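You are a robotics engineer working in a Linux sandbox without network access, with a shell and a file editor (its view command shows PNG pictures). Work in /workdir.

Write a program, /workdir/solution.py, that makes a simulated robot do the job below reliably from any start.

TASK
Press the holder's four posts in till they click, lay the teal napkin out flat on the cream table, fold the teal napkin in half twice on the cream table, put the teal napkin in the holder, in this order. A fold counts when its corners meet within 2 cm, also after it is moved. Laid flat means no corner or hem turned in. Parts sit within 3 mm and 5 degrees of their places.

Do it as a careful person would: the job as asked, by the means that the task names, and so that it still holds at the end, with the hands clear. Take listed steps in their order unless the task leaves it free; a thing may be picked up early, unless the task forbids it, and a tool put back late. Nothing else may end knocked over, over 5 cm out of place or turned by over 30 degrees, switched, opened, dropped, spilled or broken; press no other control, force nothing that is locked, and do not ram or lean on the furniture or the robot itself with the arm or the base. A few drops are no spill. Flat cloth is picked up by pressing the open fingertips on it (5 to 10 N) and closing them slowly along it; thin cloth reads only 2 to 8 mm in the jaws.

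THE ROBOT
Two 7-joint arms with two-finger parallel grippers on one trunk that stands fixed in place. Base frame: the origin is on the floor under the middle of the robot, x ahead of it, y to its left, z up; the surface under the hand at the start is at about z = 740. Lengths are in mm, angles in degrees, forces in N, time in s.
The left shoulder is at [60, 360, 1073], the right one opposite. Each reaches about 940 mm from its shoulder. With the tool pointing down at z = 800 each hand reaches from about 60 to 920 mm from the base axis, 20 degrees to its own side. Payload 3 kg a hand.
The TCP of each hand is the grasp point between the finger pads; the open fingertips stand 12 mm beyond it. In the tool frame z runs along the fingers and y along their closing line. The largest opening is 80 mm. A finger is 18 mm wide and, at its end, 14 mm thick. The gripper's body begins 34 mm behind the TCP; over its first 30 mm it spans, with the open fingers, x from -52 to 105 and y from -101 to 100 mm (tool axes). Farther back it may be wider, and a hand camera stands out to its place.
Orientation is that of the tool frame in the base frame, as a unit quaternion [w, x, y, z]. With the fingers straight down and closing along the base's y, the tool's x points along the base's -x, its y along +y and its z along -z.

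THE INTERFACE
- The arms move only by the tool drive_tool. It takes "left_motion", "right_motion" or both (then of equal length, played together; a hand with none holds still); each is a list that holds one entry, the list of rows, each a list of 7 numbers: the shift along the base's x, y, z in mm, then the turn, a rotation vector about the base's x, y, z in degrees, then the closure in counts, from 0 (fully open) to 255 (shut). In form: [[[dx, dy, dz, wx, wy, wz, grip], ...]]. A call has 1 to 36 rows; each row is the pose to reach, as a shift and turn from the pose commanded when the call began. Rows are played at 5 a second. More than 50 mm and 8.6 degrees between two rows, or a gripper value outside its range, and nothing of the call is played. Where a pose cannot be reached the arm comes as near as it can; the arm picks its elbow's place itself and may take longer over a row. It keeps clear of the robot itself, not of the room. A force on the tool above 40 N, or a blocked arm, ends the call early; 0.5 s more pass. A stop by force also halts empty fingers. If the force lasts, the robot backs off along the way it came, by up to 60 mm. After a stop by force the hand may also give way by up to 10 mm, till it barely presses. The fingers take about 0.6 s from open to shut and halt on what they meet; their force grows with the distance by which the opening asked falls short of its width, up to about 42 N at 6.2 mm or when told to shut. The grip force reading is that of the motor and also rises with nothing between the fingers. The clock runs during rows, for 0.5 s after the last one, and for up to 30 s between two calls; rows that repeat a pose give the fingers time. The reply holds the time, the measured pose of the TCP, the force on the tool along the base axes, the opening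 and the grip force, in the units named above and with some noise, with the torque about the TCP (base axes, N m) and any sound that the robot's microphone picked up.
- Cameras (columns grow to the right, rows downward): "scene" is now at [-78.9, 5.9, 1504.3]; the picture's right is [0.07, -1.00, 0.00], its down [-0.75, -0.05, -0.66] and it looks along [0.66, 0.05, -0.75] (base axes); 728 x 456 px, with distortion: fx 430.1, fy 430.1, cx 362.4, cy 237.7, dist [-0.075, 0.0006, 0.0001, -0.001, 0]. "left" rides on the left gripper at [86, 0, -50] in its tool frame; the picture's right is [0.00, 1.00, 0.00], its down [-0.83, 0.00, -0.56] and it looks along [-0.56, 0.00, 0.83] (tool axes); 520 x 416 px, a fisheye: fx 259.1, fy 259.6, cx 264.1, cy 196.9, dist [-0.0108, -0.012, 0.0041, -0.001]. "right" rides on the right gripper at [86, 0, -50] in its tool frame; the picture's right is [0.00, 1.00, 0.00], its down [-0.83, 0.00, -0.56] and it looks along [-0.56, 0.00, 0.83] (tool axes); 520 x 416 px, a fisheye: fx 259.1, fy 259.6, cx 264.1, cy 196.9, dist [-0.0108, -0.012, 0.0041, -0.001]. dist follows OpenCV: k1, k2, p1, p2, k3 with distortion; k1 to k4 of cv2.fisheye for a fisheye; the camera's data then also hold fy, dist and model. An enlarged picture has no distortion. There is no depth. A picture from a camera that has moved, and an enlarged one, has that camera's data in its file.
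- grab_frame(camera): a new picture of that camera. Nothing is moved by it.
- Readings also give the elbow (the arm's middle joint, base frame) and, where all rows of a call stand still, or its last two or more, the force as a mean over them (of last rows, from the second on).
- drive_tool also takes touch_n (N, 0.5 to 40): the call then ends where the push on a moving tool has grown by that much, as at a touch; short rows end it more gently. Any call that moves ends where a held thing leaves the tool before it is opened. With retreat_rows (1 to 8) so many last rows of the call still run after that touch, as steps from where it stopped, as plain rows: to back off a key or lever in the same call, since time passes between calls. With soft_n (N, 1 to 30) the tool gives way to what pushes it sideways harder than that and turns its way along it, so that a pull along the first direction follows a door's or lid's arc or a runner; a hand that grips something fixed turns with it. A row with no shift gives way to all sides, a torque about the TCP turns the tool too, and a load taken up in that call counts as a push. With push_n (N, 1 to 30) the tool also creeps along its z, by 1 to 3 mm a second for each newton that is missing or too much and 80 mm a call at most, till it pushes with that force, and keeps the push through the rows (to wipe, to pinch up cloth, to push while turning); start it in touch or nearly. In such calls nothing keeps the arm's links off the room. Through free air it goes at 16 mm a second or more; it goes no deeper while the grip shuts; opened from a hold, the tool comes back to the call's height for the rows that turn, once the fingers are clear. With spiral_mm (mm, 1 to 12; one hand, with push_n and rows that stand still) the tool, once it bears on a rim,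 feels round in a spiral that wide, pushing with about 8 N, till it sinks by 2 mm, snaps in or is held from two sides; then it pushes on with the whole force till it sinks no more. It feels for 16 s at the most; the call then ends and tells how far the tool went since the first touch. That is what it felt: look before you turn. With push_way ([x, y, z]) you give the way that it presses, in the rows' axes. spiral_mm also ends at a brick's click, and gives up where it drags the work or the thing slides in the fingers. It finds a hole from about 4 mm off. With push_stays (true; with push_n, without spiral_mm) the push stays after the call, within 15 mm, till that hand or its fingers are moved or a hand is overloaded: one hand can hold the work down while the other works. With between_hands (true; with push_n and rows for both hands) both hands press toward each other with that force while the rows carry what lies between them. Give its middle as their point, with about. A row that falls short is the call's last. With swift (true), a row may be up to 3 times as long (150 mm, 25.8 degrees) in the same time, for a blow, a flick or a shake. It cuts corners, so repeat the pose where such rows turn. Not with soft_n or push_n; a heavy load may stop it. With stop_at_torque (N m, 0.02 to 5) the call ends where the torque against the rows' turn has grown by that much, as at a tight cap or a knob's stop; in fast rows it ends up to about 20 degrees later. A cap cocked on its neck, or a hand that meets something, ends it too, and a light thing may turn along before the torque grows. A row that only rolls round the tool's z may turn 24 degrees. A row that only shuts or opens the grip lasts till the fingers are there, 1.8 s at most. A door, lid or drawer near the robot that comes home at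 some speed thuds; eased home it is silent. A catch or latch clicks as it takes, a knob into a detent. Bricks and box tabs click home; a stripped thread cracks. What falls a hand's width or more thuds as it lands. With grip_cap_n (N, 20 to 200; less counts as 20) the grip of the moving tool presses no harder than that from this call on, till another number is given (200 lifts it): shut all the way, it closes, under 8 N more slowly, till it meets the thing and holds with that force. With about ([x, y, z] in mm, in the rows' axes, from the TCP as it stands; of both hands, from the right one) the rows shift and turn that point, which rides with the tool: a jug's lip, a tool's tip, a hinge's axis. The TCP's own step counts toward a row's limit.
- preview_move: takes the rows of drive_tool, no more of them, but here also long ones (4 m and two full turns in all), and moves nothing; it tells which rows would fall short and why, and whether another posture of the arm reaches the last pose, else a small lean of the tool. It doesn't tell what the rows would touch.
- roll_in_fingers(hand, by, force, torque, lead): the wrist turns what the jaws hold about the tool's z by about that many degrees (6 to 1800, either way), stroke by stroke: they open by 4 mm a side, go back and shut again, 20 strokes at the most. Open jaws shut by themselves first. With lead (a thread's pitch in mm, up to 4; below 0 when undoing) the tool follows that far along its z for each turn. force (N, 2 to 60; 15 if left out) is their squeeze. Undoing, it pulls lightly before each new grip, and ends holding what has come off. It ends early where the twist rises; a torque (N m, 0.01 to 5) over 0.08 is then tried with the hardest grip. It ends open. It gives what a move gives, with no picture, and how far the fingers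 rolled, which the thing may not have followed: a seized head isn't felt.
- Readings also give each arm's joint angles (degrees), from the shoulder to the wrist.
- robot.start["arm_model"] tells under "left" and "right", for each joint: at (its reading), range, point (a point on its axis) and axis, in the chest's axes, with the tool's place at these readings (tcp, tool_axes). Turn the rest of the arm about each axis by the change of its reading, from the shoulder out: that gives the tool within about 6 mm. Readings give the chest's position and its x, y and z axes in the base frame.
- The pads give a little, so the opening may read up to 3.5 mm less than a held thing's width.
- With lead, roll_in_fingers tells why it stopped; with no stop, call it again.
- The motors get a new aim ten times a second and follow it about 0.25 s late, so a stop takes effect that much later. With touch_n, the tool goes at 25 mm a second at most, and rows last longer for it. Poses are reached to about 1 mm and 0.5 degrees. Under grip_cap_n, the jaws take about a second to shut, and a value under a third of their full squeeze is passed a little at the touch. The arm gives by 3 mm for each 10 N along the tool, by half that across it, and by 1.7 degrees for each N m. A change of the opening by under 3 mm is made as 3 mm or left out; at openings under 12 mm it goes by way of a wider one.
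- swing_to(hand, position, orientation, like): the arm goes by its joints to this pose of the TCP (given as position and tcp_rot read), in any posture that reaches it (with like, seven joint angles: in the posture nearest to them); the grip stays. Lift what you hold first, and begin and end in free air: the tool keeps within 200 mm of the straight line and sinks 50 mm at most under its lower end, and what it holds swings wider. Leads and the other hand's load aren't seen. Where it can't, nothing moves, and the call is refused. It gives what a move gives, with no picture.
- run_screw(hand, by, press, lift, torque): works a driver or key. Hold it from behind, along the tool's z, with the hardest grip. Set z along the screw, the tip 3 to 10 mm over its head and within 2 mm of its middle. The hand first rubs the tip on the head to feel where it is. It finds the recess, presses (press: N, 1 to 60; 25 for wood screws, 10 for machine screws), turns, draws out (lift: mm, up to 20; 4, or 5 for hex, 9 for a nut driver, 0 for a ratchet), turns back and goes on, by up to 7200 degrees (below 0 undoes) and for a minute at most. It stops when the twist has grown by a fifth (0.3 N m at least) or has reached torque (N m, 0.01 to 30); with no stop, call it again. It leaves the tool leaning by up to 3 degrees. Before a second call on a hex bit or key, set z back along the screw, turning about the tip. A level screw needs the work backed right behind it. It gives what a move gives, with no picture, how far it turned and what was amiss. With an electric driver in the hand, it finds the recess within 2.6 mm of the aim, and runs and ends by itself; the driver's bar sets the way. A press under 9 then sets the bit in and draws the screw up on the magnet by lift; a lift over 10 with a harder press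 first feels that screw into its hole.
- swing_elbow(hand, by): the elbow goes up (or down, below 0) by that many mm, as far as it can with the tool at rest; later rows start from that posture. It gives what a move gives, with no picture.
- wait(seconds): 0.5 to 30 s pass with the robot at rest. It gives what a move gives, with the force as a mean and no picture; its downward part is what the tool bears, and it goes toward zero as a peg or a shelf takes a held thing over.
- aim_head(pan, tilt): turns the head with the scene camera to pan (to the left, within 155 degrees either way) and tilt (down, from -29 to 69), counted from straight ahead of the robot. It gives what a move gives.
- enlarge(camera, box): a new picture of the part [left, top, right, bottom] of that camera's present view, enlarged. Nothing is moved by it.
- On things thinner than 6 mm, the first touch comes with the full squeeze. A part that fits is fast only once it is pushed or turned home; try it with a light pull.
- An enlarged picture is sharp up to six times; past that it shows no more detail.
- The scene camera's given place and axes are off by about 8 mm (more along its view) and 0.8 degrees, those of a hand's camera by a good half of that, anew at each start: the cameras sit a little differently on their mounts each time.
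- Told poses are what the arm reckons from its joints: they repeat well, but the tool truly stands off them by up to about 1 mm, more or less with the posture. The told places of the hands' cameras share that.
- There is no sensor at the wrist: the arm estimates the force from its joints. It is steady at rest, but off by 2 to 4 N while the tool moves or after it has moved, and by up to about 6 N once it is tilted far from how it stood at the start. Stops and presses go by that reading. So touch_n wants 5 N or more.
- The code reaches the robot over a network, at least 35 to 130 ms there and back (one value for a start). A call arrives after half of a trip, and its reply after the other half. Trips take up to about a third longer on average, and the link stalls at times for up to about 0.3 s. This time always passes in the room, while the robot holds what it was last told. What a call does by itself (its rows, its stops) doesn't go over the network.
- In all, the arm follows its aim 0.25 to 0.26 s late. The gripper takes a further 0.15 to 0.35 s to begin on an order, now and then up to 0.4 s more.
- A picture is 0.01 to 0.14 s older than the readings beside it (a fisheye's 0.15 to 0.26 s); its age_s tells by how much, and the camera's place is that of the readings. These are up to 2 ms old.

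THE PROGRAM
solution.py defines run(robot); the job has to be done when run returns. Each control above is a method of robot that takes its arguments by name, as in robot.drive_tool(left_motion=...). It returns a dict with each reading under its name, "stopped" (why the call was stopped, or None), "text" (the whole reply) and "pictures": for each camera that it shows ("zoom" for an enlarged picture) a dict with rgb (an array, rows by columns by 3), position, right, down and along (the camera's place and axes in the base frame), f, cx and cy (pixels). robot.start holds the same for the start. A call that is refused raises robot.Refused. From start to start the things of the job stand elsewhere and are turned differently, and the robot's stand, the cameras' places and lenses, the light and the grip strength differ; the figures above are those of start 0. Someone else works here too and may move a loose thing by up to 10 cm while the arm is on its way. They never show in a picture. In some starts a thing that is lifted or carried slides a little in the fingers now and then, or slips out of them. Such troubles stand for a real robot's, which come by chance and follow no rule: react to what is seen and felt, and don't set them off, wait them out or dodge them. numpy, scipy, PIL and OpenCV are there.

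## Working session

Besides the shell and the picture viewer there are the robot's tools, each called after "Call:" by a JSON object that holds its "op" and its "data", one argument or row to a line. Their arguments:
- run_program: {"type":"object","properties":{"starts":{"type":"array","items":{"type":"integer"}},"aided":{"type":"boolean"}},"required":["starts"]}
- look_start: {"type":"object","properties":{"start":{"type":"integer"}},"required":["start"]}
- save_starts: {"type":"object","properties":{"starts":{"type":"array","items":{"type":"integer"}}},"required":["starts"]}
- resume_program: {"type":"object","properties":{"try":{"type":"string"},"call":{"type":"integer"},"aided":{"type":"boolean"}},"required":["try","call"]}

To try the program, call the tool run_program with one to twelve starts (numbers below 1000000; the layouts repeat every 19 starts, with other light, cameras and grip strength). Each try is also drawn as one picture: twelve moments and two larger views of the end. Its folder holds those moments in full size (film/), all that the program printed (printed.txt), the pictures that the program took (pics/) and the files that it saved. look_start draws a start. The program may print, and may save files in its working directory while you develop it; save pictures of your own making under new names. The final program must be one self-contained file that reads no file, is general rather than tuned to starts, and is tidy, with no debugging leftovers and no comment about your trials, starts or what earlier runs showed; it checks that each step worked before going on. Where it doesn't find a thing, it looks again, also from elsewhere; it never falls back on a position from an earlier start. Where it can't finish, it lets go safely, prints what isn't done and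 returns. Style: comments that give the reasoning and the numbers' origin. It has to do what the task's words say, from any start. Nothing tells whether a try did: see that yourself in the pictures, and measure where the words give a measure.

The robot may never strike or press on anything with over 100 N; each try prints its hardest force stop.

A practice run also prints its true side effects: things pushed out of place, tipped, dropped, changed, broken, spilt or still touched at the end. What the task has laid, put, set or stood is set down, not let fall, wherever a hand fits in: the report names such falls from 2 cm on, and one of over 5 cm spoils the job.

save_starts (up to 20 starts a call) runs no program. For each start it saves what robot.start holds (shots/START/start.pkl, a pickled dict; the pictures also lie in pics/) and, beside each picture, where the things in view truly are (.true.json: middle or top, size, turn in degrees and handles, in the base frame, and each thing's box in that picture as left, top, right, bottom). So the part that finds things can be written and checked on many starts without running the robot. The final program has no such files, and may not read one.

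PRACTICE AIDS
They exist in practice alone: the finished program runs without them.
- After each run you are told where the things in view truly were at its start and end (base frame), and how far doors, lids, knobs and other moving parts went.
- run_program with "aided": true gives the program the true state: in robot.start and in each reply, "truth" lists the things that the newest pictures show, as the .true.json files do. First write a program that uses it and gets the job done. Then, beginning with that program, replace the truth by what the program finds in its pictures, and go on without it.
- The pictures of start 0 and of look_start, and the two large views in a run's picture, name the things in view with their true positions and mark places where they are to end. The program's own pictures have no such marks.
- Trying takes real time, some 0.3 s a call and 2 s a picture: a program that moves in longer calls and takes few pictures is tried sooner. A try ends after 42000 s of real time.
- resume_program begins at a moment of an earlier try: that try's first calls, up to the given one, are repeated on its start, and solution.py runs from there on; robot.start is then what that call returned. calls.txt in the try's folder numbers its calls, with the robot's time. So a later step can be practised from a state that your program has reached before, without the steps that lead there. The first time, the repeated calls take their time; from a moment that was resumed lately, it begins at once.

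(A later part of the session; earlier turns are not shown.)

View /workdir/v/a.png

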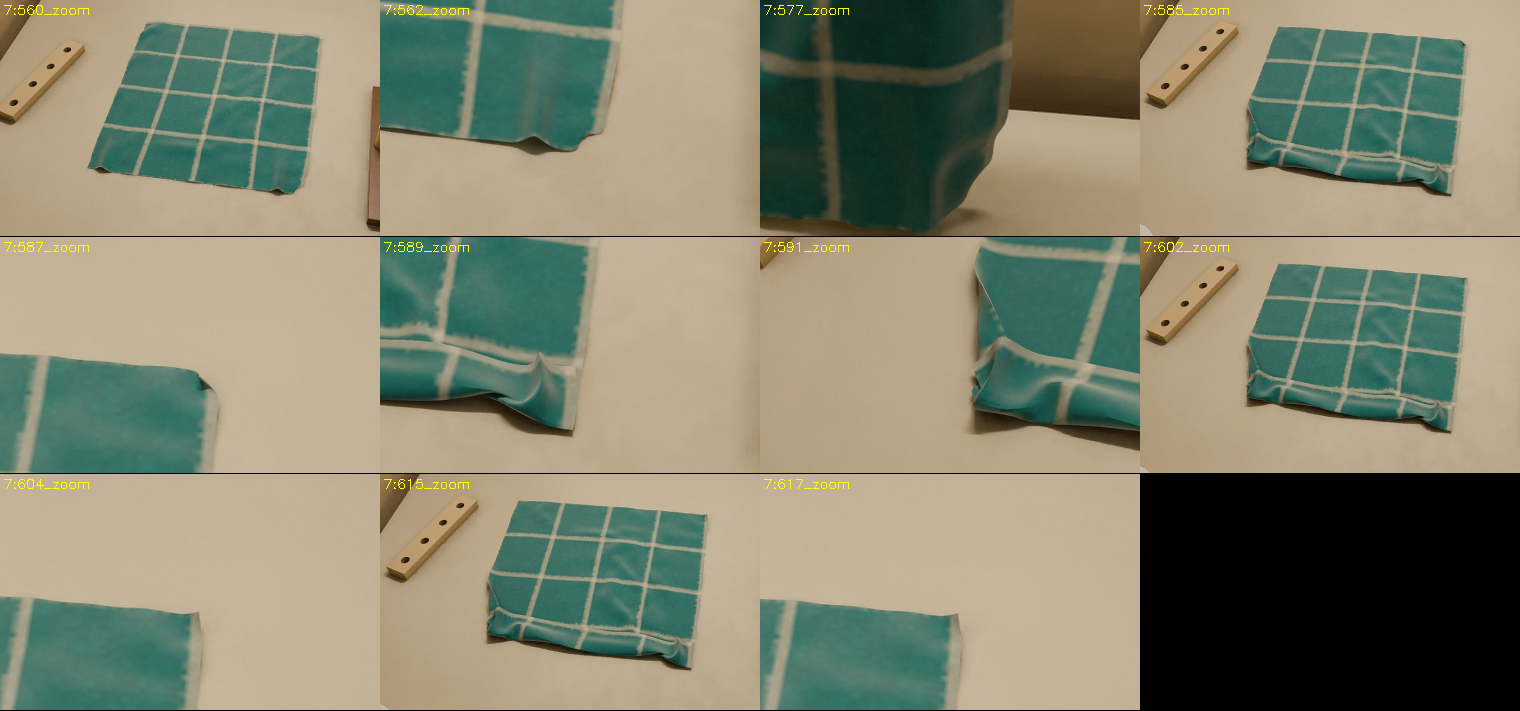

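```bash
cd /workdir; ls src; wc -l src/*.py; cat src/a_core.py
```

```text
a_core.py
b_vision.py
base0.py
build.py
c_room.py
d_posts.py
dev.py
e_shape.py
f_cloth.py
g_napkin.py
h_main.py
layouts.py
lg.sh
sheet.py
x1.py
x2.py
x3.py
x4.py
z0.py
z1.py
z10.py
z11.py
z12.py
z13.py
z14.py
z15.py
z16.py
z2.py
z3.py
z4.py
z5.py
z6.py
z6h.py
z7.py
z8.py
z9.py
zdev.py
   354 src/a_core.py
   290 src/b_vision.py
    63 src/base0.py
    20 src/build.py
   272 src/c_room.py
   371 src/d_posts.py
    34 src/dev.py
   133 src/e_shape.py
   209 src/f_cloth.py
   320 src/g_napkin.py
    19 src/h_main.py
    13 src/layouts.py
    28 src/sheet.py
    26 src/x1.py
    31 src/x2.py
     8 src/x3.py
    24 src/x4.py
     0 src/z0.py
    15 src/z1.py
    24 src/z10.py
    17 src/z11.py
     8 src/z12.py
     5 src/z13.py
     3 src/z14.py
    36 src/z15.py
    29 src/z16.py
    93 src/z2.py
    74 src/z3.py
    47 src/z4.py
    63 src/z5.py
    53 src/z6.py
    45 src/z6h.py
    55 src/z7.py
     3 src/z8.py
    19 src/z9.py
    34 src/zdev.py
  2838 total
import itertools
import math

import cv2
import numpy as np
from scipy import ndimage, optimize
from scipy.spatial.transform import Rotation
import time, pickle, json  # DEV
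np.set_printoptions(precision=1, suppress=True, linewidth=200)  # DEV
def log(*a): open("log.txt", "a").write(" ".join(str(x) for x in a) + "\n")  # DEV

# Lengths are in mm, angles in degrees, forces in N; places are in the base frame.

# ---- The robot, from its description ----
HANDS = ("left", "right")
OTHER = {"left": "right", "right": "left"}
SIDE = {"left": 1.0, "right": -1.0}
SHOULDER = {"left": np.array([60.0, 360.0, 1073.0]), "right": np.array([60.0, -360.0, 1073.0])}
DOWN = np.diag([-1.0, 1.0, -1.0])   # fingers down, hand camera toward the robot
UP = np.array([0.0, 0.0, 1.0])
FULL_OPEN = 80.0
TIP = 12.0                          # the fingertips stand this far beyond the TCP
WRIST_BACK, WRIST_OFF = 207.0, 88.0  # the wrist's middle from the TCP (arm model)
UPPER_ARM, FOREARM = 327.0, 393.0   # (arm model)
ELBOW_MAX_Y = 405.0                 # the elbow is some 70 mm thick, and the wall on the left may stand at 515
ARM_MAX, ARM_MIN = 690.0, 245.0     # shoulder to wrist: 719 stretched, 225 folded, less a margin
ROLL_RANGE = {"left": (-195.0, 105.0), "right": (-105.0, 195.0)}  # last joint, less 14 degrees
MAX_ROWS = 36

TABLE_Z = 740.0


class Trouble(Exception):
    """A step has failed in a way that trying again does not mend."""


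# ---- Geometry ----

def unit(v):
    v = np.asarray(v, float)
    return v / max(np.linalg.norm(v), 1e-9)


def heading(deg):
    """The level unit vector at that angle from the base's x."""
    return np.array([math.cos(math.radians(deg)), math.sin(math.radians(deg))])


def angle_of(v):
    return math.degrees(math.atan2(v[1], v[0]))


def wrap(deg, period=360.0):
    return (deg + period / 2) % period - period / 2


def left_of(v):
    return np.array([-v[1], v[0]])


def at(xy, z):
    return np.array([xy[0], xy[1], z], float)


def dist(a, b):
    return float(np.linalg.norm(np.asarray(a, float) - np.asarray(b, float)))


def placed(points, pose):
    """Points of a thing's own plane in the base frame; its pose is (x, y, angle)."""
    u = heading(pose[2])
    return np.asarray(pose[:2]) + np.asarray(points, float) @ np.array([u, left_of(u)])


def rectangle(length, width):
    return np.array([[-1, -1], [1, -1], [1, 1], [-1, 1]]) * [length / 2, width / 2]


class Pose:
    """A tool pose: the TCP, a yaw about the vertical and a lean.

    At yaw 0 the hand camera looks along +x and the jaws close along y. The
    lean is a level vector: the fingers point that way by its length in degrees.
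    Blending these numbers never winds the wrist the long way round.
    """

    def __init__(self, p, yaw=0.0, lean=(0.0, 0.0)):
        self.p, self.yaw, self.lean = np.array(p, float), float(yaw), np.array(lean, float)

    @property
    def rot(self):
        swing, turn = (cv2.Rodrigues(np.radians(v))[0] for v in ([self.lean[1], -self.lean[0], 0], [0, 0, self.yaw]))
        return swing @ turn @ DOWN

    def moved(self, shift):
        return Pose(self.p + shift, self.yaw, self.lean)

    @property
    def tilt(self):
        return float(self.lean @ heading(self.yaw))

    def at_height(self, z):
        return Pose(at(self.p, z), self.yaw, self.lean)

    def blend(self, other, t):
        return Pose(self.p + t * (other.p - self.p), self.yaw + t * (other.yaw - self.yaw),
                    self.lean + t * (other.lean - self.lean))
    def __repr__(self): return f"<{self.p} yaw {self.yaw:.0f} lean {self.lean}>"  # DEV


def tilted(p, yaw, tilt):
    """A pose tilted about the jaws' closing line, so both fingertips stay level; above 0 the camera dips."""
    return Pose(p, yaw, tilt * heading(yaw))


def bearing(hand, p):
    """The direction from that hand's shoulder to a place."""
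    return angle_of(np.asarray(p)[:2] - SHOULDER[hand][:2])


def wrist_of(hand, pose):
    z = pose.rot[:, 2]
    flange = pose.p - WRIST_BACK * z
    # The wrist's middle lies beside the tool's axis, toward the forearm, which comes from above.
    back = SHOULDER[hand] + 150.0 * UP - flange
    return flange + WRIST_OFF * unit(back - (back @ z) * z)


def reaches(hand, pose, spare=0.0):
    """Whether the arm gets there with its last joint in range and its elbow off the wall."""
    arm = wrist_of(hand, pose) - SHOULDER[hand]
    length, (low, high) = np.linalg.norm(arm), ROLL_RANGE[hand]
    if not (ARM_MIN + spare <= length <= ARM_MAX - spare and low <= pose.yaw - bearing(hand, pose.p) <= high):
        return False
    # The elbow stands in the arm's upright plane; a hand drawn in sends it back and outward.
    rise = math.asin(arm[2] / length) + math.acos((UPPER_ARM ** 2 + length ** 2 - FOREARM ** 2) / (2 * UPPER_ARM * length))
    return hand == "right" or SHOULDER[hand][1] + UPPER_ARM * math.cos(rise) * unit(arm[:2])[1] < ELBOW_MAX_Y


# ---- Cameras ----

class View:
    """A picture with its camera's place, corrected by a mount error (turn, shift in its axes)."""

    def __init__(self, picture, error=np.zeros(6)):
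        self.picture, self.rgb = picture, picture["rgb"]
        told = np.array([picture["right"], picture["down"], picture["along"]], float).T
        told = Rotation.from_matrix(told).as_matrix()
        self.axes = told @ Rotation.from_rotvec(error[:3], degrees=True).as_matrix()
        self.eye = np.asarray(picture["position"], float) + told @ error[3:]
        self.focal = np.array([picture["f"], picture.get("fy", picture["f"])])
        self.middle = np.array([picture["cx"], picture["cy"]])
        self.size = np.array(self.rgb.shape[1::-1])

    def project(self, points):
        """The pixels of points (any shape ending in 3)."""
        c = (np.asarray(points, float) - self.eye) @ self.axes
        k, model = self.picture.get("dist"), self.picture.get("model")
        if model == "fisheye":
            r = np.maximum(np.hypot(c[..., 0], c[..., 1]), 1e-9)
            t = np.arctan2(r, c[..., 2])
            bent = t * (1 + k[0] * t ** 2 + k[1] * t ** 4 + k[2] * t ** 6 + k[3] * t ** 8)
            xy = c[..., :2] * (np.where(t < 1.5, bent, 9.0) / r)[..., None]
        else:
            xy = c[..., :2] / np.maximum(c[..., 2:], 1.0)
            if model == "radial":
                x, y = np.clip(xy[..., 0], -1.5, 1.5), np.clip(xy[..., 1], -1.5, 1.5)
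                r2 = x * x + y * y
                gain = 1 + k[0] * r2 + k[1] * r2 ** 2 + k[4] * r2 ** 3
                xy = np.stack([x * gain + 2 * k[2] * x * y + k[3] * (r2 + 2 * x * x),
                               y * gain + k[2] * (r2 + 2 * y * y) + 2 * k[3] * x * y], -1)
        return xy * self.focal + self.middle

    def rays(self, pixels):
        """Unit directions in the base frame through pixels (n by 2)."""
        xy = (np.asarray(pixels, float).reshape(-1, 1, 2) - self.middle) / self.focal
        k, model = self.picture.get("dist"), self.picture.get("model")
        if model == "fisheye":
            xy = cv2.fisheye.undistortPoints(xy, np.eye(3), np.asarray(k, float))
        elif model == "radial":
            xy = cv2.undistortPoints(xy, np.eye(3), np.asarray(k, float))
        d = np.c_[xy.reshape(-1, 2), np.ones(len(xy))] @ self.axes.T
        return d / np.linalg.norm(d, axis=1, keepdims=True)

    def on_level(self, pixels, z):
        """Where the rays through pixels meet the level plane at height z (n by 2)."""
        d = self.rays(pixels)
        return (self.eye + d * ((z - self.eye[2]) / np.minimum(d[:, 2], -1e-3))[:, None])[:, :2]

    def sample(self, points, image=None):
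        """The picture's values at points (rows by columns by 3); 0 outside the picture."""
        uv = self.project(points).astype(np.float32)
        return cv2.remap(self.rgb if image is None else image, uv[..., 0], uv[..., 1], cv2.INTER_LINEAR)


class Chart:
    """A level map seen from above, with x up and y to the left, `step` mm to a cell."""

    def __init__(self, centre, half, step):
        self.step = step
        self.origin = np.asarray(centre[:2], float) + half
        self.shape = tuple(np.round(np.ones(2) * 2 * half / step).astype(int) + 1)

    def places(self, cells):
        return self.origin - np.asarray(cells, float)[..., ::-1] * self.step

    def cells(self, places):
        """(column, row) of places."""
        return ((self.origin - np.asarray(places, float)[..., :2]) / self.step)[..., ::-1]

    def grid(self, z):
        rows, cols = np.indices(self.shape)
        return np.dstack([self.places(np.dstack([cols, rows])), np.full(self.shape, float(z))])

    def mask(self, polygon):
        out = np.zeros(self.shape, np.uint8)
        cv2.fillPoly(out, [np.round(self.cells(polygon) * 16).astype(np.int32)], 1, shift=4)
        return out > 0


# ---- The robot's calls ----

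class Rig:
    """Keeps the latest readings and turns poses into rows."""

    def __init__(self, robot):
        self.robot = robot
        self.now = dict(robot.start)
        self.opening = {h: self.width(h) if self.width(h) > 16 else 0.0 for h in HANDS}
        self.mount = {c: np.zeros(6) for c in ("scene",) + HANDS}
        self.clicks = 0

    def note(self, reply):
        self.now.update(reply)
        self.clicks += "snap" in str(reply.get("heard"))
        if reply.get("heard"): log("      heard", reply["heard"], self.now["time_s"])  # DEV
        if self.now["left_elbow"][1] > 410: log("      ELBOW", self.now["left_elbow"], self.pose("left"), self.now["left_joint angles"])  # DEV
        return reply

    def width(self, hand):
        return self.now[hand + "_width"]

    def force(self, hand):
        return np.array(self.now[hand + "_wrist_force"], float)

    def rot(self, hand):
        w, x, y, z = self.now[hand + "_tcp_rot"]
        return Rotation.from_quat([x, y, z, w]).as_matrix()

    def pose(self, hand):
        rot, p = self.rot(hand), self.now[hand + "_position"]
        z = rot[:, 2]
        lean = unit(z[:2]) * math.degrees(math.acos(np.clip(-z[2], -1, 1)))
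        yaw = angle_of((Pose(p, 0.0, lean).rot @ DOWN).T @ -rot[:, 0])
        middle = bearing(hand, p) + np.mean(ROLL_RANGE[hand])
        return Pose(p, middle + wrap(yaw - middle), lean)

    @staticmethod
    def row(p0, rot0, p, rot, opening):
        turn = Rotation.from_matrix(rot @ rot0.T).as_rotvec(degrees=True)
        return [*map(float, p - p0), *map(float, turn), int(round(255 * (1 - opening / FULL_OPEN)))]

    def can_follow(self, way):
        """Whether the robot's own preview finds a list of {hand: pose} within reach and clear of itself."""
        motions = {hand + "_motion": [[self.row(self.pose(hand).p, self.rot(hand), poses[hand].p, poses[hand].rot, 0)
                                       for poses in way]] for hand in way[0]}
        try:
            text = self.robot.preview_move(**motions)["text"]
        except self.robot.Refused as e:
            log("      preview refused", e)  # DEV
            return False
        if "fall short" in text: log("      preview", text.replace("\n", " | ")[:200])  # DEV
        return "fall short" not in text

    def play(self, rows, **options):
        """Plays {hand: [(pose or None for 'stay', opening), ...]}; a stop ends it."""
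        count = len(next(iter(rows.values())))
        base = {h: (self.pose(h).p, self.rot(h)) for h in rows}
        for first in range(0, count, MAX_ROWS):
            motions = {}
            for hand, steps in rows.items():
                p0, rot0 = base[hand]
                out = []
                for pose, opening in steps[first:first + MAX_ROWS]:
                    p, rot = (p0, rot0) if pose is None else (pose.p, pose.rot)
                    out.append(self.row(p0, rot0, p, rot, opening))
                base[hand], self.opening[hand] = (p, rot), opening
                motions[hand + "_motion"] = [out]
            reply = self.note(self.robot.drive_tool(**motions, **options))
            if reply["stopped"]:
                log("      stop:", reply["stopped"][:110], {h: self.pose(h) for h in rows})  # DEV
                break
        return reply

    def follow(self, ways, speed=200.0, opening=None, rest=0, **options):
        """Takes the hands through {hand: [poses]} together, starting and ending gently."""
        ways = {h: [self.pose(h)] + list(w) for h, w in ways.items()}
        legs = len(next(iter(ways.values()))) - 1
        # Each leg's length in rows: five rows a second, at most 45 mm and 7.5 degrees a row.
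        spans = [max(max(dist(w[i].p, w[i + 1].p) / min(speed / 5, 45.0),
                         math.hypot(w[i + 1].yaw - w[i].yaw, dist(w[i].lean, w[i + 1].lean)) / 7.0, 1e-3)
                     for w in ways.values()) for i in range(legs)]
        marks = np.r_[0.0, np.cumsum(spans)]
        count = math.ceil(marks[-1]) + (1 if marks[-1] > 1.5 else 0)
        steps = np.ones(count)
        steps[[0, -1]] = 0.5
        times = np.interp(np.cumsum(steps) / steps.sum() * marks[-1], marks, np.arange(legs + 1))
        rows = {}
        for hand, way in ways.items():
            gap = self.opening[hand] if opening is None else opening
            poses = [way[min(int(t), legs - 1)].blend(way[min(int(t), legs - 1) + 1], t - min(int(t), legs - 1))
                     for t in times]
            rows[hand] = [(pose, gap) for pose in poses + poses[-1:] * rest]
        return self.play(rows, **options)

    def go(self, goals, **options):
        return self.follow({h: [pose] for h, pose in goals.items()}, **options)

    def set_jaws(self, hands, opening, rows=1, rest=2, **options):
        """Takes the jaws to that opening in so many rows, with the hands at rest."""
        return self.play({h: [(None, w) for w in np.linspace(self.opening[h], opening, rows + 1)[1:]]
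                          + [(None, opening)] * rest for h in hands}, **options)

    def swing(self, hand, pose, joints):
        """Goes to a pose by the joints, to the posture nearest to those angles; by rows if that is refused."""
        x, y, z, w = map(float, Rotation.from_matrix(pose.rot).as_quat())
        try:
            self.note(self.robot.swing_to(hand=hand, position=pose.p.tolist(), orientation=[w, x, y, z],
                                          like=[float(angle) for angle in joints]))
        except self.robot.Refused:
            log("      swing refused")  # DEV
            self.go({hand: pose})

    def wait(self, seconds):
        return self.note(self.robot.wait(seconds=seconds))

    def look(self, camera):
        picture = self.note(self.robot.grab_frame(camera=camera))["pictures"][camera]
        return View(picture, self.mount[camera])

    def enlarge(self, view, points):
        """The part of the head's present view that holds these points, enlarged."""
        pixels = view.project(points)
        box = np.r_[np.maximum(pixels.min(0), 0), np.minimum(pixels.max(0), view.size - 1)]
        reply = self.note(self.robot.enlarge(camera="scene", box=[int(v) for v in box]))
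        return View(reply["pictures"]["zoom"], self.mount["scene"])
# DEV<


def devtruth(rig, name):
    t = rig.now.get("truth") or []
    t = t["things"] if isinstance(t, dict) else t
    return [(x.get("centre"), x.get("tilt"), x.get("yaw")) if "own_corners" not in x else (np.array(x["own_corners"]).astype(int).tolist(), x["lies_open"], x["top_z"]) for x in t if x["name"] == name]
# DEV>
```

```bash
cd /workdir; cat src/b_vision.py
```

```text
# ---- The things, as measured on them ----
TABLE_SIZE = (690.0, 990.0)
HOLDER_SIDE, HOLDER_Z = 270.0, 758.0
HOLES = 121.0 * np.array([[1, 0], [0, 1], [-1, 0], [0, -1]])   # one in the middle of each side
HOLE_RADIUS = 7.3
BLOCK_SIZE, BLOCK_Z = (200.0, 40.0), 758.0
SEATS = np.array([[-75.0, 0], [-25, 0], [25, 0], [75, 0]])     # the posts' places in the block
POST_RADIUS, POST_LENGTH, POST_FOOT_Z = 7.0, 69.0, 744.0       # block and holder take 14 mm of it
BALL_RADIUS = 7.6                                              # a post ends in a ball at its top
POST_SEEN = 0.35                                               # posts score 0.5 to 0.8, bare table under 0.2
# The cameras' mount errors by the description: degrees, then mm, most along the view.
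MOUNT_SPREAD = {camera: share * np.array([0.8, 0.8, 0.8, 8.0, 8.0, 20.0])
                for camera, share in (("scene", 1.0), ("left", 0.6), ("right", 0.6))}


# ---- Finding the rigid things ----

def tints(view, cream=np.zeros(3), blur=0.7):
    """Log red/green, log green/blue and log brightness, each less the table's own value.

    Ratios hardly change in shadow, and taking the table as zero removes a camera's
    colour cast. In the first, teal is under -0.3, beech near 0.17, the holder near 0.35.
    """
    logs = np.log(cv2.GaussianBlur(view.rgb.astype(np.float32), (0, 0), blur) + 4.0)
    out = np.dstack([logs[..., 0] - logs[..., 1], logs[..., 1] - logs[..., 2], logs[..., 1]])
    return (out - cream).astype(np.float32)


def seen(view, points, margin=4):
    """Which points fall into the picture; a hand camera's own fingers and dark rim are left out."""
    uv = view.project(points)
    inside = np.all((uv > margin) & (uv < view.size - margin), axis=-1)
    if view.picture.get("model") == "fisheye":
        xy = (uv - view.middle) / view.focal
        # The fingertips begin 0.25 rad under the axis; the lens is dark beyond 1.05 rad.
        inside &= (xy[..., 1] < 0.24) & (np.linalg.norm(xy, axis=-1) < 1.0)
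    return inside


def cream_of(view, area):
    """The table's tints in this camera: it fills most of that area, so the median is its own."""
    chart = Chart(np.mean(area, 0), 500.0, 8.0)
    grid = chart.grid(TABLE_Z)
    return np.median(view.sample(grid, tints(view))[chart.mask(area) & seen(view, grid)], axis=0)


def best_rectangle(chart, score, size, angles, rim=0.0):
    """The pose at which a rectangle covers the most score, and its mean score there.

    With a rim, the score in a band that wide round it counts against it.
    """
    best = (-np.inf, None)
    half = math.ceil((math.hypot(*size) / 2 + 1.5 * rim) / chart.step) * chart.step
    stencil = Chart((0, 0), half, chart.step)
    for angle in angles:
        inner = stencil.mask(placed(rectangle(*size), (0, 0, angle)))
        band = stencil.mask(placed(rectangle(size[0] + 2 * rim, size[1] + 2 * rim), (0, 0, angle))) & ~inner
        kernel = inner / inner.sum() - band / max(band.sum(), 1)
        fit = cv2.filter2D(score.astype(np.float32), -1, kernel.astype(np.float32), borderType=cv2.BORDER_CONSTANT)
        _, value, _, cell = cv2.minMaxLoc(fit)
        if value > best[0]:
            best = (value, np.array([*chart.places(cell), angle]))
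    return best[1], best[0]


def find_table(view, cream):
    chart = Chart((680.0, 50.0), np.array([560.0, 680.0]), 4.0)
    t = view.sample(chart.grid(TABLE_Z), tints(view, cream, 1.2))
    # The walls are yellower by 0.3, the counter is bluer by 0.12, the table's front is darker.
    top = (np.abs(t[..., 0]) < 0.06) & (t[..., 1] > -0.075) & (t[..., 1] < 0.12) & (t[..., 2] > -0.3)
    pose, share = best_rectangle(chart, top, TABLE_SIZE, np.arange(-8.0, 8.1, 1.0))
    return pose if share > 0.5 else None


def box_edges(view, feature, pose, size, top_z, reach, light=None):
    """Points (place, side) of a flat box's outline, where the feature falls off outward."""
    corners = placed(rectangle(*size), pose)
    steps = np.arange(-reach, reach + 0.01, 0.25)
    found = []
    for side in range(4):
        a, b = corners[side], corners[(side + 1) % 4]
        out = -left_of(unit(b - a))
        # Where the camera sees the side face, the outline is that face's lower edge. A dark face runs
        # into its shadow there, so with `light` given the step from the top to the face is taken.
        slant = (view.eye[:2] - a) @ out / (view.eye[2] - top_z)
        image, z = (light, top_z) if light is not None and slant > 0.2 else (feature, TABLE_Z if slant > 0 else top_z)
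        count = int(dist(a, b) / 4)
        feet = a + np.linspace(0.08, 0.92, count)[:, None] * (b - a)
        lines = feet[:, None] + steps[:, None] * out
        lines = np.dstack([lines, np.full(lines.shape[:2], z)])
        fall = -ndimage.gaussian_filter1d(view.sample(lines, image), 3.0, order=1, mode="nearest")
        fall = ndimage.uniform_filter1d(fall, 3, axis=0)
        for row, i in enumerate(fall.argmax(1)):
            if 0 < i < len(steps) - 1 and fall[row, i] > 0.012 and seen(view, lines[row, i]):
                found.append((lines[row, i, :2], side))
    return found


def fit_box(view, feature, pose, size, top_z, reaches, slack, light=None):
    """A flat box's pose from its outline, and how many points of each side lie within `slack` of it."""
    for reach in reaches:
        edges = box_edges(view, feature, pose, size, top_z, reach, light)
        if len(edges) < 30:
            return pose, np.zeros(4, int)
        points, sides = np.array([e[0] for e in edges]), np.array([e[1] for e in edges])
        halves = np.where(sides % 2 == 0, size[1], size[0]) / 2

        def misfit(q):
            outward = np.array([heading(q[2] - 90 + 90 * s) for s in range(4)])[sides]
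            return np.sum((points - q[:2]) * outward, axis=1) - halves

        pose = optimize.least_squares(misfit, pose, loss="soft_l1", f_scale=slack / 2).x
        fit = optimize.least_squares(misfit, pose, loss="cauchy", f_scale=slack / 2)
        pose = fit.x
    return pose, np.bincount(sides[np.abs(fit.fun) < slack], minlength=4)


def find_holder(view, cream, table, loaded=False):
    """The holder's pose, or None. Glare gives parts of it the table's tint, so its outline decides.

    With `loaded`, the napkin may cover half of it.
    """
    chart = Chart(table, np.array([370.0, 520.0]), 3.0)
    grid = chart.grid(HOLDER_Z - 5)
    t = tints(view, cream)
    wood = np.clip(np.minimum(t[..., 0] / 0.2, 0.2 - t[..., 2] / 0.4), 0, 1) + loaded * 0.5 * (t[..., 0] < -0.15)
    score = view.sample(grid, wood.astype(np.float32)) * (seen(view, grid) & chart.mask(placed(rectangle(*TABLE_SIZE), table)))
    pose, share = best_rectangle(chart, score, (HOLDER_SIDE,) * 2, np.arange(-45.0, 45.0, 2.0), 20.0)
    if share < 0.3:
        return None
    outline = np.clip((t[..., 0] - 0.6 * t[..., 2]) / 0.5, 0, 1) * (t[..., 0] > -0.1)
    pose, counts = fit_box(view, outline, pose, (HOLDER_SIDE,) * 2, HOLDER_Z, (28.0, 12.0, 8.0), 4.0, t[..., 2])
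    log("   holder", pose, round(share, 2), counts)  # DEV
    return pose if min(counts[0] + counts[2], counts[1] + counts[3]) >= 20 else None


def find_hole(view, guess, reach):
    """The middle of the dark hole within `reach` of a guess, or None."""
    if not seen(view, at(guess, HOLDER_Z), 12):
        return None
    chart = Chart(guess, reach + 15.0, 0.5)
    light = np.log(view.sample(chart.grid(HOLDER_Z)).astype(np.float32).mean(2) + 6.0)
    radius = np.hypot(*(np.indices((51, 51)) - 25)) * chart.step
    disc, ring = radius < HOLE_RADIUS - 1, (radius > HOLE_RADIUS + 1.5) & (radius < 12.5)
    contrast = cv2.filter2D(light, -1, (ring / ring.sum() - disc / disc.sum()).astype(np.float32))
    contrast[np.linalg.norm(chart.grid(0)[..., :2] - guess[:2], axis=-1) > reach] = 0
    _, value, _, cell = cv2.minMaxLoc(contrast)
    if value < 0.25:
        return None
    # The rim is where it gets lighter outward; a circle through it is not misled by a shiny bottom.
    spokes = np.array([heading(a) for a in range(0, 360, 12)])
    steps = np.arange(3.0, 11.6, 0.25)
    rays = chart.places(cell) + spokes[:, None] * steps[:, None]
    profile = view.sample(np.dstack([rays, np.full(rays.shape[:2], HOLDER_Z)]), view.rgb.astype(np.float32)).mean(2)
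    rim = rays[np.arange(len(spokes)), ndimage.gaussian_filter1d(profile, 3.0, order=1, mode="nearest").argmax(1)]
    fit = optimize.least_squares(lambda c: np.linalg.norm(rim - c[:2], axis=1) - c[2],
                                 [*chart.places(cell), HOLE_RADIUS], loss="cauchy", f_scale=0.4)
    return fit.x[:2] if abs(fit.x[2] - HOLE_RADIUS) < 1.3 and np.median(np.abs(fit.fun)) < 0.7 else None


def holes_in(view, holder):
    """{number: place} of the holes that this view shows; nothing unless three or more form the holder's pattern."""
    found = {k: find_hole(view, guess, 15.0) for k, guess in enumerate(placed(HOLES, holder))}
    found = {k: place for k, place in found.items() if place is not None}
    if len(found) < 3:
        return {}
    # As complex numbers the places are shift + turn * pattern; a camera's error changes the scale a little.
    pattern = np.c_[np.ones(len(found)), HOLES[list(found)] @ [1, 1j]]
    places = np.array(list(found.values())) @ [1, 1j]
    misfit = pattern @ np.linalg.lstsq(pattern, places, rcond=None)[0] - places
    return found if np.abs(misfit).max() < 2.5 else {}


def fit_mounts(sightings, holder):
    """The cameras' mount errors and the holder's pose from (camera, picture, hole, pixel) sightings."""
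    cameras = sorted({s[0] for s in sightings})

    def misfit(x):
        holes = placed(HOLES, x[:3])
        errors = {c: x[3 + 6 * i:9 + 6 * i] for i, c in enumerate(cameras)}
        # The told poses are good to about 0.7 mm, which weighs the holes against the spreads.
        out = [(View(picture, errors[c]).on_level(pixel, HOLDER_Z)[0] - holes[k]) / 0.7
               for c, picture, k, pixel in sightings]
        return np.concatenate(out + [errors[c] / MOUNT_SPREAD[c] for c in cameras])

    fit = optimize.least_squares(misfit, np.r_[holder, np.zeros(6 * len(cameras))], loss="soft_l1", f_scale=2.0)
    log("   mounts", {c: fit.x[3 + 6 * i:9 + 6 * i] for i, c in enumerate(cameras)}, "rms", round(0.7 * np.sqrt(np.mean(fit.fun[:2 * len(sightings)] ** 2)), 2), "n", len(sightings), "holder", fit.x[:3])  # DEV
    return {c: fit.x[3 + 6 * i:9 + 6 * i] for i, c in enumerate(cameras)}, fit.x[:3]


def post_contrast(view, colours, feet, axes, sunk=0.0):
    """How well posts with these feet and axes (n by 3) fit the picture, `sunk` deep in a hole.

    One score each for the two sides, the ball and the foot: beech inside, another colour outside.
    """
    def units(v):
        return v / np.linalg.norm(v, axis=-1, keepdims=True)

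    sight = units(feet + POST_LENGTH / 2 * axes - view.eye)
    across = units(np.cross(axes, sight))
    over = np.cross(sight, across)
    rim = np.cross(axes, across) * np.where(np.sum(axes * sight, 1, keepdims=True) < 0, 1, -1)
    arc = np.array([heading(a) for a in np.linspace(20, 160, 10)])
    # Each mark: its place along the axis, across it, over it and on the foot's rim; its way out across and over.
    marks = np.array([(t, side * POST_RADIUS, 0, 0, side, 0) for side in (-1, 1) for t in np.linspace(sunk + 2, 52, 10)]
                     + [(POST_LENGTH - BALL_RADIUS, BALL_RADIUS * c, BALL_RADIUS * s, 0, c, s) for c, s in arc]
                     + [(sunk, POST_RADIUS * c, 0, POST_RADIUS * s, 0.5 * c, -1) for c, s in arc])
    places = feet[:, None] + marks[:, :4] @ np.stack([axes, across, over, rim], 1)
    outward = units(marks[:, 4:] @ np.stack([across, over], 1))
    inside, outside = (view.sample(places + s * outward, colours) for s in (-1.2, 1.2))
    step = np.linalg.norm((inside - outside) * [3, 3, 1], axis=-1)
    step = step / (step + 0.5) * np.clip(inside[..., 0] / 0.1, 0, 1) * seen(view, places)
    return step.reshape(-1, 4, 10).mean(2)


def find_upright_post(view, cream, guess, foot_z, reach):
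    """The place of the upright post that fits best within `reach` of a guess, and its score."""
    colours, sunk = tints(view, cream), HOLDER_Z - foot_z if foot_z > TABLE_Z else 0.0
    place, best = np.asarray(guess[:2], float), []
    # The last word is the foot's: the camera's mount was measured at that distance, not at the ball's.
    for half, step, parts in ((reach, 1.0, [0, 1, 2, 3]), (3.0, 0.25, [0, 1, 3])):
        feet = Chart(place, half, step).grid(foot_z).reshape(-1, 3)
        score = post_contrast(view, colours, feet, np.tile(UP, (len(feet), 1)), sunk)[:, parts].prod(1)
        place = feet[score.argmax(), :2]
        best.append(score.max() ** (1 / len(parts)))
    log("   post", place, "score", np.round(best, 2).tolist())  # DEV
    return place, best[0]


def yellowness(colours):
    """How much yellower than the table a colour is for its brightness: lit beech 0.15 to 0.25, all else under 0."""
    return colours[..., 1] + 0.55 * np.minimum(colours[..., 2], 0)


def find_lying_post(view, cream, guess, level):
    """The pose (middle, angle from foot to ball) of the post lying near a guessed one, and its score."""
    colours, pose = tints(view, cream), guess
    for half, step, turns in ((18.0, 1.5, range(-12, 13, 4)), (2.0, 0.5, range(-3, 4))):
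        middles = Chart(pose, half, step).grid(level + POST_RADIUS).reshape(-1, 3)
        angles = [pose[2] + turn + flip for turn in turns for flip in (0, 180)]
        axes = [np.tile(at(heading(angle), 0), (len(middles), 1)) for angle in angles]
        score = np.array([post_contrast(view, colours, middles - POST_LENGTH / 2 * a, a).prod(1) for a in axes])
        i, k = np.unravel_index(score.argmax(), score.shape)
        pose = np.r_[middles[k, :2], angles[i]]
    strip = placed(np.dstack(np.meshgrid(np.arange(-30, 30.1, 0.5), np.arange(-7, 7.1, 0.5))), pose)
    strip = view.sample(np.dstack([strip, np.full(strip.shape[:2], level + POST_RADIUS)]), colours)
    # The ball's end is the one with the neck, a crease 12 mm in from the end.
    crease = np.linalg.norm(ndimage.gaussian_filter(strip, (2, 2, 0), order=(0, 2, 0)).mean(0), axis=-1)
    if crease[9:27].max() > crease[-27:-9].max():
        pose[2] += 180
    log("   lying", pose, round(score.max() ** 0.25, 2), "crease", round(crease[9:27].max() * 1000, 1), round(crease[-27:-9].max() * 1000, 1), "yellow", round(float(np.median(yellowness(strip))), 2))  # DEV
    return pose, score.max() ** 0.25 * (np.median(yellowness(strip)) > 0.05)


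def find_beech_bar(view, cream, table, known):
    """The pose of the post-sized patch of beech outside the known things (sets of points), or None."""
    chart = Chart(table, np.array([345.0, 495.0]), 2.0)
    grid = chart.grid(TABLE_Z + 12)
    score = np.clip(yellowness(view.sample(grid, tints(view, cream))) / 0.1 - 0.3, 0, 1)
    score *= seen(view, grid) & chart.mask(placed(rectangle(TABLE_SIZE[0] - 24, TABLE_SIZE[1] - 30), table))
    for points in known:
        shade = view.eye + (points - view.eye) * (grid[0, 0, 2] - view.eye[2]) / (points[:, 2:] - view.eye[2])
        hull = cv2.convexHull(shade[:, :2].astype(np.float32))[:, 0]
        score[ndimage.binary_dilation(chart.mask(hull), iterations=4)] = 0
    pose, share = best_rectangle(chart, score, (60.0, 12.0), np.arange(0.0, 180.0, 7.5), 12.0)
    log("   bar", pose, round(share, 2))  # DEV
    return pose if share > 0.3 else None


def beech_map(view, cream):
    """How like beech each pixel is, 0 to 1. Shadows on the table are tinted too, but darker for it."""
    t = tints(view, cream)
    return np.clip((t[..., 0] + 0.5 * t[..., 1] + 0.22 * np.minimum(t[..., 2], 0)) / 0.2, 0, 1) * (t[..., 0] < 0.42)


def find_block(view, cream, table, holder):
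    chart = Chart(table, np.array([360.0, 510.0]), 2.5)
    grid = chart.grid(BLOCK_Z - 6)
    free = chart.mask(placed(rectangle(TABLE_SIZE[0] - 8, TABLE_SIZE[1] - 8), table)) & seen(view, grid)
    free &= ~chart.mask(placed(rectangle(HOLDER_SIDE + 24, HOLDER_SIDE + 24), holder))
    score = view.sample(grid, beech_map(view, cream)) * free
    pose, share = best_rectangle(chart, score, BLOCK_SIZE, np.arange(-90.0, 90.0, 3.0), 14.0)
    return pose if share > 0.35 else None


def refine_block(view, cream, pose):
    """The block's pose from its outline in a close view, or None if the outline isn't there."""
    pose, counts = fit_box(view, beech_map(view, cream), pose, BLOCK_SIZE, BLOCK_Z, (12.0, 5.0, 3.0), 1.2)
    log("   block", pose, counts)  # DEV
    return pose if counts.sum() >= 35 and counts[1] + counts[3] >= 3 else None
```

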